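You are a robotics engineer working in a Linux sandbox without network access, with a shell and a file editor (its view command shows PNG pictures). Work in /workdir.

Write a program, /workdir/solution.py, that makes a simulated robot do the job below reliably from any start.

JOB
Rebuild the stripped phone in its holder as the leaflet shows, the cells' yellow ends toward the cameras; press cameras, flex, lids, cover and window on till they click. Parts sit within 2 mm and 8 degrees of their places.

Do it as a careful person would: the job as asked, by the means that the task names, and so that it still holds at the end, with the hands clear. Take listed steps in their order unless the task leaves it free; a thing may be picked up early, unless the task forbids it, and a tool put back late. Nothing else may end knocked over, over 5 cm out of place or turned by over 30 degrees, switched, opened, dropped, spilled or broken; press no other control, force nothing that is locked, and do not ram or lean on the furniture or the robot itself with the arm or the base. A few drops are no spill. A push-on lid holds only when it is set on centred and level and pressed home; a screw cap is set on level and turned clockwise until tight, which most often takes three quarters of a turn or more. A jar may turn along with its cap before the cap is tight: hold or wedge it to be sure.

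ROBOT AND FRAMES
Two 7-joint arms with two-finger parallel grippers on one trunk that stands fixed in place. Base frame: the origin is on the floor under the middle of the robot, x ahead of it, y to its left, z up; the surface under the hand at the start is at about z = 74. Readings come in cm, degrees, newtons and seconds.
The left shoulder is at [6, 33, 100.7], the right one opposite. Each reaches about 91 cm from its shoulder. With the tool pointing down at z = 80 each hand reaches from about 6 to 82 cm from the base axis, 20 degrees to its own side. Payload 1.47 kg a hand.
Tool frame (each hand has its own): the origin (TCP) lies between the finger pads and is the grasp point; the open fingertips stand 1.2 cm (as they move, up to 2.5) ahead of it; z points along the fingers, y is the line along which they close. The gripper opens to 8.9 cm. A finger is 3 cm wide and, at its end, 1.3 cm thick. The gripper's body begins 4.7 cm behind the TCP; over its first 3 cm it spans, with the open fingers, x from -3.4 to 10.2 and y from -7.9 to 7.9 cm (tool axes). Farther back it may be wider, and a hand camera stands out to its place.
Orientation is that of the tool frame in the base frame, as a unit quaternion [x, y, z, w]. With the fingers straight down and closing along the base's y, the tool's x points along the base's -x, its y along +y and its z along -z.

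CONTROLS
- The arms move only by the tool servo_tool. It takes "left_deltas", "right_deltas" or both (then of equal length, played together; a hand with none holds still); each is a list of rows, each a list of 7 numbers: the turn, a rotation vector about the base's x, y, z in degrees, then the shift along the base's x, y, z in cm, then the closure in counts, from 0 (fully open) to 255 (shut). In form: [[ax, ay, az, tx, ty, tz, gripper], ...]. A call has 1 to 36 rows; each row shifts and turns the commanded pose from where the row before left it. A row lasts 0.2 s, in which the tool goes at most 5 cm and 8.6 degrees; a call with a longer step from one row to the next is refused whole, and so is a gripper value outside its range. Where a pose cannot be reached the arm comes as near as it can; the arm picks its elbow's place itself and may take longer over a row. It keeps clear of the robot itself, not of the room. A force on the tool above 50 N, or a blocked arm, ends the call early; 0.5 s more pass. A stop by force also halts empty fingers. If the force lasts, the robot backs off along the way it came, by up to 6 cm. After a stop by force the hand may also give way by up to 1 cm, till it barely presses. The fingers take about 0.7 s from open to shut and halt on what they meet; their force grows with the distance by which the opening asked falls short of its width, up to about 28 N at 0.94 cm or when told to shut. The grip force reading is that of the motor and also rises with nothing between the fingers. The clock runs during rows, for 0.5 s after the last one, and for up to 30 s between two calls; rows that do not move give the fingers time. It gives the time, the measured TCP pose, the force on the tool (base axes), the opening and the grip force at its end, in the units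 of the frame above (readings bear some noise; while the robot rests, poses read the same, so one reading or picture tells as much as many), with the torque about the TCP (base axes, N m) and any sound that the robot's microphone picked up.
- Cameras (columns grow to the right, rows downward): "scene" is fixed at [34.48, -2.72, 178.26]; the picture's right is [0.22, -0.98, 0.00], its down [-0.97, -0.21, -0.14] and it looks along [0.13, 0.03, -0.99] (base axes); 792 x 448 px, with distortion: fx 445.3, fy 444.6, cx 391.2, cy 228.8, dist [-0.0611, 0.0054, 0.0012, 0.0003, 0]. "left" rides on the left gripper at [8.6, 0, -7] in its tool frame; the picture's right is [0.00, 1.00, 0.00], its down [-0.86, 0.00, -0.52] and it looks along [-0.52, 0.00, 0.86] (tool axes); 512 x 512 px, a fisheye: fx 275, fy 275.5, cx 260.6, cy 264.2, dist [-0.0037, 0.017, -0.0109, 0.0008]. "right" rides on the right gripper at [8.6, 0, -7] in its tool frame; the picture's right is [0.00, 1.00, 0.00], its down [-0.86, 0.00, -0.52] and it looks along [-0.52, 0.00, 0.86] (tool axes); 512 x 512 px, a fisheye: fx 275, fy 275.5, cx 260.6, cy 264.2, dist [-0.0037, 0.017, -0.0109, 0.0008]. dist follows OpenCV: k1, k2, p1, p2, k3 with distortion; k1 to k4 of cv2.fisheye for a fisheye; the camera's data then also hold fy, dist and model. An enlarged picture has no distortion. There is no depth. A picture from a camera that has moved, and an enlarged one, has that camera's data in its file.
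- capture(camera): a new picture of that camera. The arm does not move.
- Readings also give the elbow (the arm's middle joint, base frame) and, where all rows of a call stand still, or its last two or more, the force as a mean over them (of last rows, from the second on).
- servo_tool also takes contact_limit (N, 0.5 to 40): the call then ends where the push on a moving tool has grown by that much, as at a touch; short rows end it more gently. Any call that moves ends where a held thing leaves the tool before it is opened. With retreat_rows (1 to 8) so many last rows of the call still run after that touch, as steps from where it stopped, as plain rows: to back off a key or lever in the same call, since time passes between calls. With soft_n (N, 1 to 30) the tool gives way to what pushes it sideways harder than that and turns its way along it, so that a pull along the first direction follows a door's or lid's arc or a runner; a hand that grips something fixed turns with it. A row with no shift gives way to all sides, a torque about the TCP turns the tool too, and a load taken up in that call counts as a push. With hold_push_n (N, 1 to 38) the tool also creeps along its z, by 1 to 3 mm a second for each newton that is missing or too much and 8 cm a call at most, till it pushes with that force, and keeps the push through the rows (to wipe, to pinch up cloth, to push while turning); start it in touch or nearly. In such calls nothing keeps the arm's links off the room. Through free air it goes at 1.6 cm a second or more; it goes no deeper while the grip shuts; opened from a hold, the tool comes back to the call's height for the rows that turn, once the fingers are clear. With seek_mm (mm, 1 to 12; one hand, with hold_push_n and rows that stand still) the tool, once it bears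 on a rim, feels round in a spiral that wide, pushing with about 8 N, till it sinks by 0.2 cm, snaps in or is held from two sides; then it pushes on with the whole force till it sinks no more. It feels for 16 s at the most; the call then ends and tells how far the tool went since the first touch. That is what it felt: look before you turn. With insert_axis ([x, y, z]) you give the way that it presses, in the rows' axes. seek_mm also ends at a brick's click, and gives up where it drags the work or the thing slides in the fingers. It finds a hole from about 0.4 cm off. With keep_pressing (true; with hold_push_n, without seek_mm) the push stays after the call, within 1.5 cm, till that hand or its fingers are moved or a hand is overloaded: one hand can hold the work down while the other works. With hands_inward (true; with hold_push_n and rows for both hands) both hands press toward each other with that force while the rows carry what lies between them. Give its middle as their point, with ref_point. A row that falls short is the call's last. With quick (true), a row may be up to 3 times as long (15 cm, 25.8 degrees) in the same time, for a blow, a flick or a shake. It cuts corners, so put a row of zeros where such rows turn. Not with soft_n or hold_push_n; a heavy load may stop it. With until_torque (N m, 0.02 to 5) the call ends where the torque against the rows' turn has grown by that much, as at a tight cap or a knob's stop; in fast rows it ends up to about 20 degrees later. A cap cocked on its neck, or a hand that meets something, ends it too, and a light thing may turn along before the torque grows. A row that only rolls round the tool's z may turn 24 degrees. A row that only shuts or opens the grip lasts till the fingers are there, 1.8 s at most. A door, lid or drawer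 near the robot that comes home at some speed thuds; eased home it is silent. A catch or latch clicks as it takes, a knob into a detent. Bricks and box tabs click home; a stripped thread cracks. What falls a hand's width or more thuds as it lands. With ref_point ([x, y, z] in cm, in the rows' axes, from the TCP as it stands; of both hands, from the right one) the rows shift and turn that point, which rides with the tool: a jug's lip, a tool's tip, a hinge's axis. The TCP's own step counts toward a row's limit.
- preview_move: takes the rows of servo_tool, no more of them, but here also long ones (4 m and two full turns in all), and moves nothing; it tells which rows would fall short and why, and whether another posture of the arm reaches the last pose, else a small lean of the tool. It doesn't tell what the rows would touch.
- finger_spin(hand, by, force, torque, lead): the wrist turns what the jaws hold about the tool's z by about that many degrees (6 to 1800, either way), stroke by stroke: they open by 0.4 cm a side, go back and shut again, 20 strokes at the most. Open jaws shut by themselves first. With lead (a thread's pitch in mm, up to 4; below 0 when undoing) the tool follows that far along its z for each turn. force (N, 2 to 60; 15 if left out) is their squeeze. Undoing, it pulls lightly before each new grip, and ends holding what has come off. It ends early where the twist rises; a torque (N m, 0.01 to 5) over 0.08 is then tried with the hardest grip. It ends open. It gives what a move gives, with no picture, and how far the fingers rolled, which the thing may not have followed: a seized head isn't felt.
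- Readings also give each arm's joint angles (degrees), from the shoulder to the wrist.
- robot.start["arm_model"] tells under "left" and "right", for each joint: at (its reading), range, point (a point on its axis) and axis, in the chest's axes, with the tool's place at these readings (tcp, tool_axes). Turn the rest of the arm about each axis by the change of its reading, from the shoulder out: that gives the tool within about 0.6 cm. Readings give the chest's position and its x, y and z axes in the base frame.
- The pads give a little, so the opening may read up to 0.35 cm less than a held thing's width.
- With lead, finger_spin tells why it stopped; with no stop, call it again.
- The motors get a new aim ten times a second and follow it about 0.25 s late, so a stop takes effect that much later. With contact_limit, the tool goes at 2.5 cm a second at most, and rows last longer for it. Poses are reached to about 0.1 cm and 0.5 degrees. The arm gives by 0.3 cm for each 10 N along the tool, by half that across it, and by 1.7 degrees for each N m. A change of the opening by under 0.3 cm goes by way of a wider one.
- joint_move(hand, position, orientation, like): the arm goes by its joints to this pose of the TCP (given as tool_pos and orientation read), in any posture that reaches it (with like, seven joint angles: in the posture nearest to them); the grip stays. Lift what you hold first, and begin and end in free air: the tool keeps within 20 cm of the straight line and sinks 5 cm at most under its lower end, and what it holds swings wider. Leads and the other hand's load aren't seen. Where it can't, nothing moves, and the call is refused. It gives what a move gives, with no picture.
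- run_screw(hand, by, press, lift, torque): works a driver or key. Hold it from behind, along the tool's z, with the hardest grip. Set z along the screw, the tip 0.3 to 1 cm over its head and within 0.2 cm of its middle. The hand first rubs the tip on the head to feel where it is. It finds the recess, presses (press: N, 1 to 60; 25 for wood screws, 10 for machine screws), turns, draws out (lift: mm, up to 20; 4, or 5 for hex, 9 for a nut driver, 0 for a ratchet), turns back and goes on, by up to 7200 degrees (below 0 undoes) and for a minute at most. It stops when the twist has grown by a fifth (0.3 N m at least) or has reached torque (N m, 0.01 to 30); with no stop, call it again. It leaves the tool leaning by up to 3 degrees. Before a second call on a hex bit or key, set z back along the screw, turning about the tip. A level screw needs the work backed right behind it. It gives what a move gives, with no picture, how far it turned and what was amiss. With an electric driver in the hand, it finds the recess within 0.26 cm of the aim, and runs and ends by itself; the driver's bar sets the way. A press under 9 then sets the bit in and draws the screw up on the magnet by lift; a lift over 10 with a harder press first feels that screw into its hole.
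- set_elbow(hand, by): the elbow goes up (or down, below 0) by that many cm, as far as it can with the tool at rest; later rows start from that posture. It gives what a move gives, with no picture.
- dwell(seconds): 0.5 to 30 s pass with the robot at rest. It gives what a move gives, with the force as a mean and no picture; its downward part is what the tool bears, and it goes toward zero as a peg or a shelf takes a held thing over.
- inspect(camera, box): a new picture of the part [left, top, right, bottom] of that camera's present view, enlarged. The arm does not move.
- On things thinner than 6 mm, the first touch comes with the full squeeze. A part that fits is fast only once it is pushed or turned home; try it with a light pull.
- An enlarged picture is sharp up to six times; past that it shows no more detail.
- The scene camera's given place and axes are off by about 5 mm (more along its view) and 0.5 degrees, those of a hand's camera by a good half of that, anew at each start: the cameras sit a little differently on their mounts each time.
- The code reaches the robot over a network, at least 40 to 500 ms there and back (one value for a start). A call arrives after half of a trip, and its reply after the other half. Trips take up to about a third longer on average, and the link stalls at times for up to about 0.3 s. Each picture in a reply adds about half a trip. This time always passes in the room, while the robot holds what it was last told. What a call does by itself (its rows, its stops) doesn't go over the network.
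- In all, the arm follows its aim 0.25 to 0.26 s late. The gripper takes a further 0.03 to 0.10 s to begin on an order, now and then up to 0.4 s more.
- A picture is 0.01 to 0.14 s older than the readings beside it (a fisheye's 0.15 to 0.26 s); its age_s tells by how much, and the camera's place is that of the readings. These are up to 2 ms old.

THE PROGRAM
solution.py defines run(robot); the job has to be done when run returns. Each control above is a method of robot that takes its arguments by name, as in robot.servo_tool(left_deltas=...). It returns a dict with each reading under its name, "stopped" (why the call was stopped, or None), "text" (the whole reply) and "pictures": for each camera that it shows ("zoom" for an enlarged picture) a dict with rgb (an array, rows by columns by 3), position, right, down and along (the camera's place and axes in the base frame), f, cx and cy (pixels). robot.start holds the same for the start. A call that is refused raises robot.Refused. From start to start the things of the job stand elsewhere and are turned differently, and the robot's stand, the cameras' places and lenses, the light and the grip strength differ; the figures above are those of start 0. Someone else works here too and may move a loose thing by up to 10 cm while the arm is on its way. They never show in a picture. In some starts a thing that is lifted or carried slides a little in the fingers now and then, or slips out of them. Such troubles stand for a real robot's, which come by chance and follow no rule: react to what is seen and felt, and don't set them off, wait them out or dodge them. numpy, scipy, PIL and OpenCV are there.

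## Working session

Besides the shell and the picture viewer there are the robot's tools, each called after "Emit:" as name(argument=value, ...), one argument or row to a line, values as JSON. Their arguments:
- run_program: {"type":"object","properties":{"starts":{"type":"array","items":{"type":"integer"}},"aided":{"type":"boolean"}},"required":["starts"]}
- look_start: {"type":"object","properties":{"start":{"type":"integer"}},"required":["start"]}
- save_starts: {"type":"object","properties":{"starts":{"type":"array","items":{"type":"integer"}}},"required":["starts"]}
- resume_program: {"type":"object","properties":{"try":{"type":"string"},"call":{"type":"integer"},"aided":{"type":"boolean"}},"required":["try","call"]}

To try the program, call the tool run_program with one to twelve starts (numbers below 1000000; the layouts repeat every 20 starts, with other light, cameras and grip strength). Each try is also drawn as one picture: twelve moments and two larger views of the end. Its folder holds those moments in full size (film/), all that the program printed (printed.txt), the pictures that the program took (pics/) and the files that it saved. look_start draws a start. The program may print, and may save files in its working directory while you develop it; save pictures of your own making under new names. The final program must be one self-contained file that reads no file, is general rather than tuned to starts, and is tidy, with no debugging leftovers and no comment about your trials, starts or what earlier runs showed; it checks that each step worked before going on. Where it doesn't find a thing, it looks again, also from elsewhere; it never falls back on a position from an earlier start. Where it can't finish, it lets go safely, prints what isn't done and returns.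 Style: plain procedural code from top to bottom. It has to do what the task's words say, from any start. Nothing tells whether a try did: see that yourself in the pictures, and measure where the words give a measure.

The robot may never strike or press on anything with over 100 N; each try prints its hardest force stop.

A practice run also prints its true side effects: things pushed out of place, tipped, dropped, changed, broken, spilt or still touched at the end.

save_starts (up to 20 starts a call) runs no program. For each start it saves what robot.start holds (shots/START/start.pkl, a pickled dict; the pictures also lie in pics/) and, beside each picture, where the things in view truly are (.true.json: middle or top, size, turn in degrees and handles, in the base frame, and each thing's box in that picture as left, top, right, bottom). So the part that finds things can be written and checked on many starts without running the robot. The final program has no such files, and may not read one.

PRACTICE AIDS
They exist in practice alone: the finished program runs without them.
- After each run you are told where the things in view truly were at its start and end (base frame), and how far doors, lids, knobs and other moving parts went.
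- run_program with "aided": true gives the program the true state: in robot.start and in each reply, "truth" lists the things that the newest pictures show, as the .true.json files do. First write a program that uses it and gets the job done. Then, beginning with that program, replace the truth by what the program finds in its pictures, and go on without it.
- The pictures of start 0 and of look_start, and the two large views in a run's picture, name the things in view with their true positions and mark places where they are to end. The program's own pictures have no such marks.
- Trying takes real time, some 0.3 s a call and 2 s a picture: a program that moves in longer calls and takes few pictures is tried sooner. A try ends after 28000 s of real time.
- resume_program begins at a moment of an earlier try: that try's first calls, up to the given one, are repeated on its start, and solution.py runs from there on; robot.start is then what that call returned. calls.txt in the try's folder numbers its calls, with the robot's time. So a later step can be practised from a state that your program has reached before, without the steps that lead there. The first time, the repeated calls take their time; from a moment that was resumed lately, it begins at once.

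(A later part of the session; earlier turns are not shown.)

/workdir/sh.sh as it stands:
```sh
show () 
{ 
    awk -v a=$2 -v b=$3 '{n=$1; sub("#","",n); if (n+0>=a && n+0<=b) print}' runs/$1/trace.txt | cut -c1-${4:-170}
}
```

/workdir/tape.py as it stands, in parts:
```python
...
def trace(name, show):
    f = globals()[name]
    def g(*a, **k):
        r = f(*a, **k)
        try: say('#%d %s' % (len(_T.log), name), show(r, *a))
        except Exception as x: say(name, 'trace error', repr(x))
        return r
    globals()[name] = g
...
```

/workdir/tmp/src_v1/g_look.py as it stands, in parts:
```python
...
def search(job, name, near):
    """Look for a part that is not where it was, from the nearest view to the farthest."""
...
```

View /workdir/runs/026_start64/film.png

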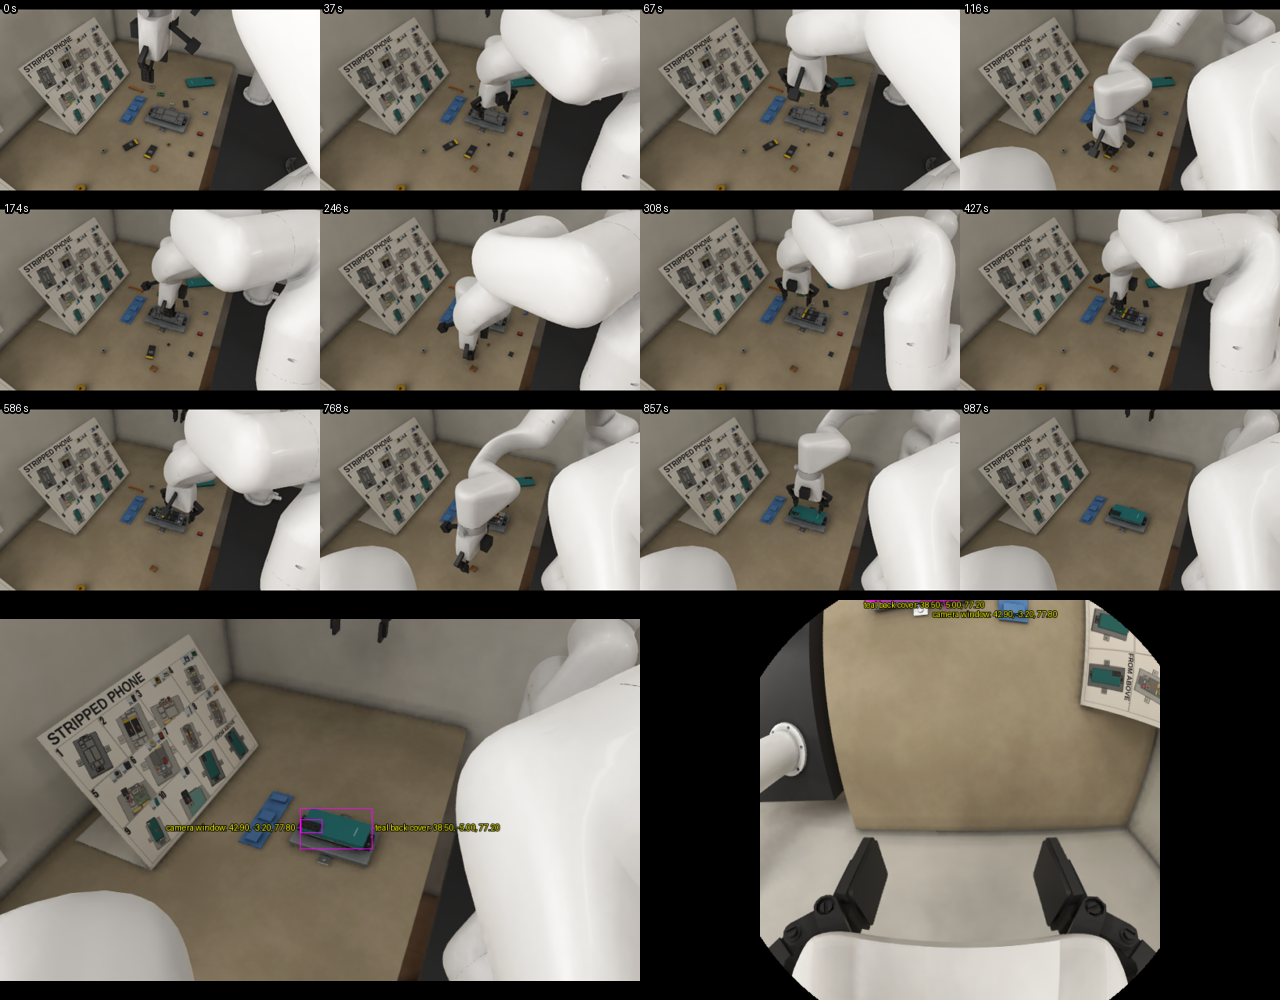

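```bash
cd /workdir && cat > t47.py <<'E'
import sys,glob,re,collections
S=collections.defaultdict(list)
for d in sorted(sum((glob.glob('runs/%s_start*'%r) for r in sys.argv[1:]),[])):
    ev=[]
    for l in open(d+'/trace.txt'):
        if ' take ' in l: ev=[]
        m=re.search(r'(\w+) heard: ([^|\n]*)',l)
        if m: ev.append(m[2].strip()[:5]+('' if m[1]=='servo_tool' else '@'+m[1]))
        if ' press ' in l: ev.append('P' if 'None' in l else 'D')
        if 'sight_seated' in l: ev.append('.')
        if 'SETTLED' in l:
            S[' '.join(l.split()[3:-1])].append(''.join(e[0] if len(e)<6 and e!='pop' else '<'+e+'>' for e in ev)+('' if 'True' in l else '!'))
for k,v in S.items(): print(k, dict(collections.Counter(v)))
E
python3 t47.py 022 026; grep -h heard runs/02*/trace.txt | sed 's/.*\(servo_tool\|joint_move\|inspect\) heard: /\1 /; s/|.*//' | sort | uniq -c; cat src/b_shapes.py
```

```text
left cell {'.': 19, '.P.': 1, '.P.P.P.P.P.P!': 1, '.P.D.P.P.D.D!': 1, '.P.P.D.D.P.D!': 1, '.P.P.D.P.D.D!': 1, '.P.P.D.P.P.D!': 1}
right cell {'.': 19}
front camera {'.sP.': 17, '.P.': 1}
earpiece {'.': 17, '.D.': 1}
usb board {'.': 18}
main board {'.': 18}
zoom camera {'s.P.': 11, '.sP.': 6, '.P.': 1}
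wide camera {'.sP.': 17, '.P.': 1}
motor {'.': 16, '.D.': 2}
loudspeaker {'.': 16, '.P.D.': 1}
flex {'.sPPP.': 13, '.sPPP.PPP.PPP.PPP.': 2, '.PPP.PPP.': 1, '.sD.PPP.': 1}
speaker lid {'.sP.': 16, '.!': 1, '.P.': 1}
copper lid {'.D.sD.P.': 1, '.sP.': 13, '.sD.P.': 1, '.P.': 1}
cover {'.sPPP.': 5, '.PsPP.': 1, 's.PPP.': 9, '.PPP.': 1}
window {'.sP.': 14, '.P.': 1, 's<pop>.D.P.': 1}
      1    #205 servo_tool head pan, tilt: [-24.5, 58.5] 
      1    #316 servo_tool head pan, tilt: [-24.5, 58.5] 
      1    #318 servo_tool head pan, tilt: [-24.5, 58.5] 
      1    #328 servo_tool head pan, tilt: [-24.5, 58.5] 
      1    #362 servo_tool head pan, tilt: [-24.5, 58.5] 
      1    #503 servo_tool head pan, tilt: [-24.5, 58.5] 
      1    #625 servo_tool head pan, tilt: [-24.5, 58.5] 
      1    #667 servo_tool head pan, tilt: [-24.5, 58.5] 
      1    #704 servo_tool head pan, tilt: [-24.5, 58.5] 
      1    #747 servo_tool head pan, tilt: [-24.5, 58.5] 
      1 servo_tool pop
      2 servo_tool snap
    160 servo_tool snap 
# ---------------------------------------------------------------------------------------------
# What the things look like
# ---------------------------------------------------------------------------------------------

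# A shape is a list of blocks: (x, y, length, width, corner radius, foot, top, colour). A block
# whose foot is at its top is a print. The first block is the body.
SHAPES = {
    "cell": [
        (0, 0, 5.4, 2.4, 0, 0.02, 0.55, "black"),
        (2.295, 0, 0.8, 2.4, 0, 0.55, 0.55, "yellow")],
    "front camera": [
        (0, 0, 0.9, 0.9, 0, 0.03, 0.5, "gold"),
        (0, 0, 0.68, 0.68, 0.34, 0.5, 0.5, "ring"),
        (0, 0, 0.556, 0.556, 0.278, 0.5, 0.5, "glass"),
        (0, 0, 0.2, 0.2, 0.1, 0.5, 0.5, "lens")],
    "earpiece": [
        (0, 0, 0.8, 1.6, 0, 0.025, 0.5, "white"),
        (0, 0, 0.3, 1.1, 0, 0.5, 0.5, "black")],
    "usb board": [
        (0, 0, 1.9, 1.9, 0, 0, 0.15, "blue"),
        (0.65, -0.15, 0.4, 0.9, 0, 0.15, 0.15, "gold"),
        (-0.5, 0, 0.88, 0.98, 0.12, 0.15, 0.5, "silver")],
    "main board": [
        (0, 0, 2.6, 3.2, 0, 0, 0.15, "green"),
        (-1.0, 0.95, 0.4, 0.9, 0, 0.15, 0.15, "gold"),
        (0.2, -0.3, 1.38, 1.88, 0, 0.15, 0.545, "silver"),
        (0.2, -0.3, 1.2, 1.7, 0, 0.545, 0.545, "green"),
        (0.2, -0.05, 0.9, 0.9, 0, 0.545, 0.545, "black"),
        (0.2, -0.83, 0.7, 0.4, 0, 0.545, 0.545, "black")],
    "zoom camera": [
        (0, 0, 1.2, 1.2, 0, 0.03, 0.7, "silver"),
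        (0, 0, 0.91, 0.91, 0.455, 0.7, 0.7, "ring"),
        (0, 0, 0.744, 0.744, 0.372, 0.7, 0.7, "glass"),
        (0, 0, 0.27, 0.27, 0.135, 0.7, 0.7, "lens")],
    "wide camera": [
        (0, 0, 1.5, 1.5, 0, 0, 0.7, "black"),
        (0, 0, 1.136, 1.136, 0.568, 0.7, 0.7, "ring"),
        (0, 0, 0.93, 0.93, 0.465, 0.7, 0.7, "glass"),
        (0, 0, 0.34, 0.34, 0.17, 0.7, 0.7, "lens")],
    "motor": [
        (0, 0, 1.1, 1.1, 0.55, 0.035, 0.5, "silver"),
        (0, 0, 0.6, 0.6, 0.3, 0.5, 0.5, "gold")],
    "loudspeaker": [
        (0, 0, 1.9, 1.4, 0, 0, 0.5, "black"),
        (0, 0, 1.41, 1.0, 0, 0.5, 0.5, "red")],
    "flex": [
        (0, 0, 7.4, 1.0, 0, 0.5, 0.55, "orange")],
    "speaker lid": [
        (0, 0, 2.2, 1.7, 0.12, 0, 0.4, "silver"),
        *[(0.239 * k, 0, 0.097, 0.995, 0, 0.4, 0.4, "black") for k in range(-3, 4)]],
    "copper lid": [
        (0, 0, 1.7, 2.2, 0.12, 0.015, 0.45, "copper")],
    "cover": [
        (0, 0, 12.8, 5.9, 0.55, 0.03, 0.95, "teal"),
        (4.44, 1.81, 3.39, 1.68, 0, 0.95, 0.95, None)],
    "window": [
        (0, 0, 3.76, 2.08, 0.4, 0, 0.4, "black"),
        *[(x, 0, d, d, d / 2, 0.4, 0.4, colour) for x in (-0.85, 0.85)
          for d, colour in ((1.196, "ring"), (0.978, "glass"), (0.36, "lens"))]],
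    "holder": [
        (0, 0, 16.0, 9.6, 0.1, -2.6, -1.55, "grey"),
        *[(x, 0, 1.05, 3.37, 0, -1.55, -0.2, "black") for x in (-6.97, 6.97)],
        (0, 0, 12.79, 5.89, 0.53, -0.15, 0, "grey"),
        *[(x, y, 0.526, 0.526, 0.263, -0.125, -0.12, "silver") for x in (-7, 7) for y in (-1, 1)]],
    "rest": [
        (0, 0, 5.0, 16.0, 0, 0, 0.3, "sky"),
        (0, -5.8, 3.6, 1.8, 0, 0.3, 1.1, "sky"),
        (0, 0, 3.0, 2.6, 0, 0.3, 1.1, "sky"),
        (0, 5.8, 2.6, 3.0, 0, 0.3, 1.1, "sky")],
}

# What more there is to see of a part that lies upside down.
UNDERSIDES = {
    "flex": [(x, 0, 0.55, 0.9, 0, 0.05, 0.5, "black") for x in (-3.425, 3.425)],
    "speaker lid": [(0, 0, 1.94, 1.44, 0, 0.4, 0.4, "silver")],
    "copper lid": [(0, 0, 1.44, 1.94, 0, 0.435, 0.435, "copper")],
    "cover": [(0, 0, 12.48, 5.58, 0.3, 0.92, 0.92, "teal")],
}

# The turn after which a thing looks and fits the same, where that is not half a turn.
SYMMETRY = {"cell": 360, "usb board": 360, "main board": 360, "cover": 360, "holder": 360, "rest": 360,
            "front camera": 90, "zoom camera": 90, "wide camera": 90, "motor": 1, "motor upside down": 1}

# The shades of each colour, from shadow to glare, in a picture balanced on the table's colour.
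TABLE_COLOUR = np.array([165.0, 150.0, 120.0])
COLOURS = {
    "black": ((35, 34, 32), (105, 105, 103)),
    "glass": ((30, 29, 27), (200, 198, 188)),
    "lens": ((45, 53, 92), (65, 75, 117), (130, 134, 152), (200, 200, 203)),
    "ring": ((80, 79, 75), (225, 226, 222)),
    "grey": ((90, 95, 100), (200, 200, 205)),
    "silver": ((155, 152, 142), (255, 255, 250)),
    "white": ((185, 182, 170), (255, 252, 238)),
    "yellow": ((195, 160, 40), (216, 181, 45), (240, 215, 115)),
    "gold": ((150, 112, 30), (215, 172, 55), (230, 220, 120), (235, 237, 195)),
    "copper": ((155, 100, 55), (218, 160, 98), (225, 212, 158)),
    "orange": ((180, 100, 36), (220, 123, 43), (210, 155, 115)),
    "red": ((150, 45, 38), (200, 63, 54), (205, 110, 104)),
    "green": ((42, 90, 52), (55, 120, 68), (112, 143, 113)),
    "blue": ((40, 68, 125), (52, 86, 155), (100, 118, 160)),
    "teal": ((18, 62, 60), (42, 108, 104), (62, 155, 150), (110, 170, 165)),
    "sky": ((65, 115, 165), (100, 155, 210)),
    "table": ((115, 104, 83), (205, 187, 150)),
}

# Pockets in the phone's floor: x, y, length, width. Their walls have a lead-in.
POCKETS = {
    "left cell": (-0.95, 1.375, 5.46, 2.46),
    "right cell": (-0.95, -1.375, 5.46, 2.46),
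    "front camera": (5.55, -2.05, 0.96, 0.96),
    "earpiece": (5.6, -0.2, 0.86, 1.66),
    "usb board": (-5.05, 0.15, 1.96, 1.96),
    "main board": (3.45, -0.95, 2.66, 3.26),
    "zoom camera": (3.55, 1.82, 1.26, 1.26),
    "wide camera": (5.25, 1.82, 1.56, 1.56),
    "motor": (-5.2, 2.0, 1.16, 1.16),
    "loudspeaker": (-5.05, -1.85, 1.96, 1.46),
}
WALL_UPRIGHT, WALL_TOP, WALL_LEAD = 0.137, 0.212, 0.12
FLOOR_HEIGHT = 2.6      # of the phone's floor over the table

# The leaflet's steps in their order: the part, and where its foot is to be.
SEATS = {
    "left cell": ("cell", (-0.95, 1.375, 0.02)),
    "right cell": ("cell", (-0.95, -1.375, 0.02)),
    **{name: (name, (*POCKETS[name][:2], 0.02)) for name in (
        "front camera", "earpiece", "usb board", "main board", "zoom camera", "wide camera", "motor", "loudspeaker")},
    "flex": ("flex", (-0.975, 0, 0.15)),
    "speaker lid": ("speaker lid", (-5.05, -1.85, 0.28)),
    "copper lid": ("copper lid", (3.65, -1.25, 0.18)),
    "cover": ("cover", (0, 0, 0)),
    "window": ("window", (4.44, 1.81, 0.87)),
}
CLICKING = ("front camera", "zoom camera", "wide camera", "flex", "speaker lid", "copper lid", "cover", "window")

# Beside the holder's shape, the fingers must clear the pockets' walls and the tabs that fix it.
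FIXTURES = [(0, 0, 12.8, 5.9, 0, 0, WALL_TOP, None), (0, 0, 2.4, 14.4, 0, -2.6, -2.3, None),
            (0, 0, 0.9, 12.9, 0, -2.6, -1.9, None)]

UP = np.array([0.0, 0.0, 1.0])
NONE = np.zeros(3)
```

```bash
cd /workdir && source sh.sh; show 026_start46 84 290 200 | grep -v sight_held; echo; grep -n -i refused runs/026_start79/trace.txt | cut -c1-400; cat tape.py
```

```text
#84 lay_down speaker lid [ 50.45 -17.98  81.61] y-80.0 t0.0
#87 glance [ 36.85 -11.98  94.01] y180.0 t0.0
#92 measure True cell [41.17 19.45 74.01] y130.1 t0.0 flat | up 0.93 z0.0 t1 TRUE [41.3, 19.5, 74.3] top 74.50 y130 t0 TRUE [52.9, 5.0, 74.3] top 74.50 y94 t0
#95 take cell right take 180 put 180 off 0.00 w 2.4 room 0.55/0.36 depth 0.45 gap 0.09 lean 0 slant 0 => None w 2.98
#104 measure False cell [41.17 19.45 74.01] y130.1 t0.0 flat | up 0.00 z0.3 t0, 2up 0.01 z0.2 t1 TRUE [38.6, 25.2, 74.3] top 74.50 y132 t0 TRUE [52.9, 5.0, 74.3] top 74.50 y94 t0
#107 measure True cell [52.86  4.83 74.01] y93.3 t0.0 flat | up 0.94 z0.0 t0 TRUE [38.6, 25.2, 74.3] top 74.50 y132 t0 TRUE [52.9, 5.0, 74.3] top 74.50 y94 t0
#115 take cell right take 180 put 180 off 0.00 w 2.4 room 0.55/0.36 depth 0.45 gap 0.09 lean 0 slant 0 => [ 0.02  0.01 -2.57] y179.9 t0.4 w 2.39 depth 0.47
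   #117 joint_move stopped: the held thing left the tool; the commanded pose is now the measured one
#125 glance [40.44 -2.61 94.01] y-90.0 t0.0
#125 look_for cell [40.44  5.99 74.01]: cell 0.64 [49.4  0.4] z-0.1; cell on its side 0.22 [41.7 -4.3] z0.2; cell upside down 0.20 [45.  -4.2] z-0.1 TRUE [38.6, 25.2, 74.3] top 74.50 y132 t0 TRUE [49.
#125 lay_down cell [ 45. -34. 104.] y-90.0 t0.0
#129 measure True cell [49.31  0.46 74.01] y46.6 t0.0 flat | up 0.84 z-0.1 t1, down 0.82 z-0.1 t1, side 0.38 z-0.3 t0, 2up 0.79 z-0.1 t0, 2down 0.79 z-0.1 t1, 2side 0.00 z-0.5 t14 TRUE [38.6, 25.2, 74
#138 take cell left take 90 put 90 off 0.00 w 5.4 room 0.55/0.36 depth 0.45 gap 0.09 lean 0 slant 0 => [ 0.08  0.01 -2.28] y-90.1 t0.9 w 5.41 depth 0.47
#155 sight_seated left cell [-0.03  0.03 -0.04] y-0.2 t1.1 0.80
#155 settle SETTLED left cell True
#157 glance [45.45 -4.58 94.01] y-90.0 t0.0
#161 measure True cell [46.98 -8.29 76.69] y179.9 t25.4 raised | up 0.00 z0.4 t0, down 0.00 z0.3 t0, side 0.11 z-0.0 t0, 2up 0.47 z2.7 t25, 2down 0.29 z1.4 t18, 2side 0.48 z-0.4 t18 TRUE [38.6, 25.2, 
#168 take cell left take 270 put None off -1.98 w 5.4 room 0.01/0.00 depth 0.01 gap 0.00 lean 0 slant 0 => None w 4.99
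#176 measure False cell [46.98 -8.29 76.69] y179.9 t25.4 raised | up 0.00 z0.1 t1, down 0.00 z-0.0 t0, side 0.04 z0.1 t0, 2up 0.24 z2.4 t13, 2down 0.41 z2.9 t10, 2side 0.40 z1.2 t14 TRUE [38.6, 25.2, 
#181 glance [ 36.85 -11.98  94.01] y180.0 t0.0
#186 glance [45.45 -4.58 94.01] y-90.0 t0.0
#190 measure False cell on its side [47.86 -5.32 73.78] y92.0 t21.8 raised | up 0.00 z0.3 t0, down 0.00 z-0.1 t0, side 0.23 z-0.1 t0, 2up 0.16 z2.5 t18, 2down 0.10 z1.0 t15, 2side 0.51 z-0.4 t20 TRUE 
#192 glance [50.85  4.02 94.01] y180.0 t0.0
#196 glance [ 50.85 -11.98  94.01] y180.0 t0.0
#201 glance [31.45 -4.58 94.01] y-90.0 t0.0
#205 measure False cell on its side [42.11 -4.92 75.09] y89.9 t21.1 raised | up 0.07 z0.1 t0, down 0.00 z-0.1 t0, side 0.00 z-0.2 t0, 2up 0.23 z2.7 t5, 2down 0.56 z4.1 t7, 2side 0.34 z-0.2 t21 TRUE [3
#210 measure False cell upside down [23.25  6.35 74.09] y90.2 t9.4 raised | up 0.00 z0.4 t0, down 0.35 z-0.1 t0, side 0.30 z0.1 t0, 2up 0.04 z0.9 t5, 2down 0.35 z-0.2 t26, 2side 0.13 z0.1 t1 TRUE [38.
#214 glance [ 40.05 -11.98  94.01] y0.0 t0.0
#216 glance [ 45.45 -19.38  94.01] y90.0 t0.0
#221 glance [45.45  9.42 94.01] y-90.0 t0.0
#227 measure True cell [38.47 25.15 74.01] y132.4 t0.0 flat | up 0.91 z-0.1 t0, down 0.77 z-0.2 t0, side 0.36 z-0.1 t0, 2up 0.70 z-0.2 t0, 2down 0.72 z0.1 t1, 2side 0.35 z0.1 t14 TRUE [38.6, 25.2, 74.
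#235 take cell left take 90 put 90 off 0.00 w 5.4 room 0.55/0.36 depth 0.45 gap 0.09 lean 0 slant 0 => None w 4.93
#244 measure True cell [38.55 25.25 74.01] y132.5 t0.0 flat | up 0.90 z-0.1 t0, down 0.89 z-0.1 t0, side 0.39 z-0.4 t0, 2up 0.83 z-0.1 t0, 2down 0.82 z-0.0 t0, 2side 0.29 z-0.4 t2 TRUE [38.6, 25.2, 74
#252 take cell left take 90 put 90 off -0.50 w 5.4 room 0.55/0.36 depth 0.45 gap 0.09 lean 0 slant 0 => None w 4.95
#262 measure True cell [38.45 25.39 74.01] y132.4 t0.0 flat | up 0.88 z-0.1 t0, down 0.87 z-0.1 t0, side 0.43 z-0.3 t0, 2up 0.74 z-0.1 t0, 2down 0.76 z-0.1 t0, 2side 0.39 z0.2 t19 TRUE [38.6, 25.2, 74
#270 take cell left take 0 put 0 off 0.00 w 2.4 room 0.55/0.00 depth 0.45 gap 0.45 lean 0 slant 0 => None w 1.89
#280 measure True cell [38.56 25.24 74.01] y132.9 t0.0 flat | up 0.89 z-0.1 t0, down 0.88 z-0.1 t0, side 0.40 z-0.2 t0, 2up 0.72 z0.0 t3, 2down 0.75 z0.1 t1, 2side 0.30 z-0.4 t3 TRUE [38.6, 25.2, 74.3
#290 take cell left take 90 put 90 off 0.50 w 5.4 room 0.55/0.36 depth 0.45 gap 0.09 lean 0 slant 0 => [-0.5   0.01 -2.28] y-90.3 t0.7 w 5.39 depth 0.46

111:   REFUSED it found no way there; nothing moved
112:   REFUSED it found no way there; nothing moved


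# ======== development only: logging, tracing, replay ========
import pickle as _pk, time as _tm, os as _os, glob as _gl, json as _js, sys as _sy
np.set_printoptions(precision=2, suppress=True, linewidth=220)
_OUT = []
def say(*a):
    _OUT.append(' '.join(str(x) for x in a))
def P(p):
    return None if p is None else '%s y%.1f t%.1f' % (p[:3, 3].round(2), yaw_of(p), tilt_of(p))
class EndOfTape(Exception): pass
class Tape:
    def __init__(s, robot, old=None, upto=None):
        s.robot, s.log, s.old = robot, [], None
        if old:
            D = _pk.load(open(old + '/tape.pkl', 'rb')); s.old = D['log'][:upto]; s.start = D['start']
        else:
            s.start = robot.start
        s.Refused = robot.Refused if robot else ValueError
    def __getattr__(s, name):
        def call(**kw):
            n = len(s.log)
            if s.old is not None and n < len(s.old):
                e = s.old[n]
                if e['name'] != name: raise EndOfTape('diverged at %d: %s for %s' % (n, name, e['name']))
                s.log.append(e); r = dict(e['r'])
                if 'refused' in r: raise s.Refused(r['refused'])
                r['pictures'] = {k: dict(p, rgb=cv2.imdecode(p['rgb'], 1)) for k, p in r['pictures'].items()}
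            else:
                if s.robot is None: raise EndOfTape('end')
                try: r = getattr(s.robot, name)(**kw)
                except s.Refused as x:
                    s.log.append(dict(name=name, kw=kw, r=dict(refused=str(x)))); say('   REFUSED', str(x)[:200]); raise
                keep = dict(r, pictures={k: dict(p, rgb=cv2.imencode('.jpg' if _JPG else '.png', p['rgb'], [cv2.IMWRITE_JPEG_QUALITY, 98])[1]) for k, p in r.get('pictures', {}).items()})
                s.log.append(dict(name=name, kw=kw, r=keep))
            extra = [l for l in r['text'].split('\n') if not l.startswith(('t:', 'left_', 'right_', 'chest')) and 'joints allow a turn' not in l and ' so far: ' not in l and not l.startswith('head pan')]
            extra = [l.replace('the force on the tool changed by as much as was asked; the commanded pose now lies on the row\'s line, as far along as the tool got', 'TOUCH').replace(' (right hand)', '').replace(' (left hand)', '') for l in extra]
            if extra and name != 'inspect' and extra[-1].split(': ')[-1] != 'TOUCH' or 'heard' in r['text']: say('   #%d' % (n + 1), name, ' | '.join(extra)[:260])
            if 't' in r: s.last = r
            return r
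        return call
_JPG = False
def trace(name, show):
    f = globals()[name]
    def g(*a, **k):
        r = f(*a, **k)
        try: say('#%d %s' % (len(_T.log), name), show(r, *a))
        except Exception as x: say(name, 'trace error', repr(x))
        return r
    globals()[name] = g
def main(robot, old=None, upto=None):
    global _T
    _T = Tape(robot, old, upto); t0 = _tm.process_time()
    try: _run(_T)
    except EndOfTape as x:
        import traceback; say('END', x, [f.name for f in traceback.extract_tb(x.__traceback__)][2:])
    except Exception:
        import traceback; say(traceback.format_exc()); print(traceback.format_exc()[-600:])
    say('cpu %.0f calls %d t %.0f' % (_tm.process_time() - t0, len(_T.log), _T.last['t']))
    if robot is not None:
        st = dict(_T.start, pictures={k: dict(p, rgb=p['rgb'] if k != 'scene' else None) for k, p in _T.start['pictures'].items()})
        _pk.dump(dict(log=_T.log, start=st), open('tape.pkl', 'wb')); open('trace.txt', 'w').write('\n'.join(_OUT) + '\n'); print(_OUT[-1])
_run = run
RESUME = None
def run(robot):
    main(robot, *(RESUME or ()))
```

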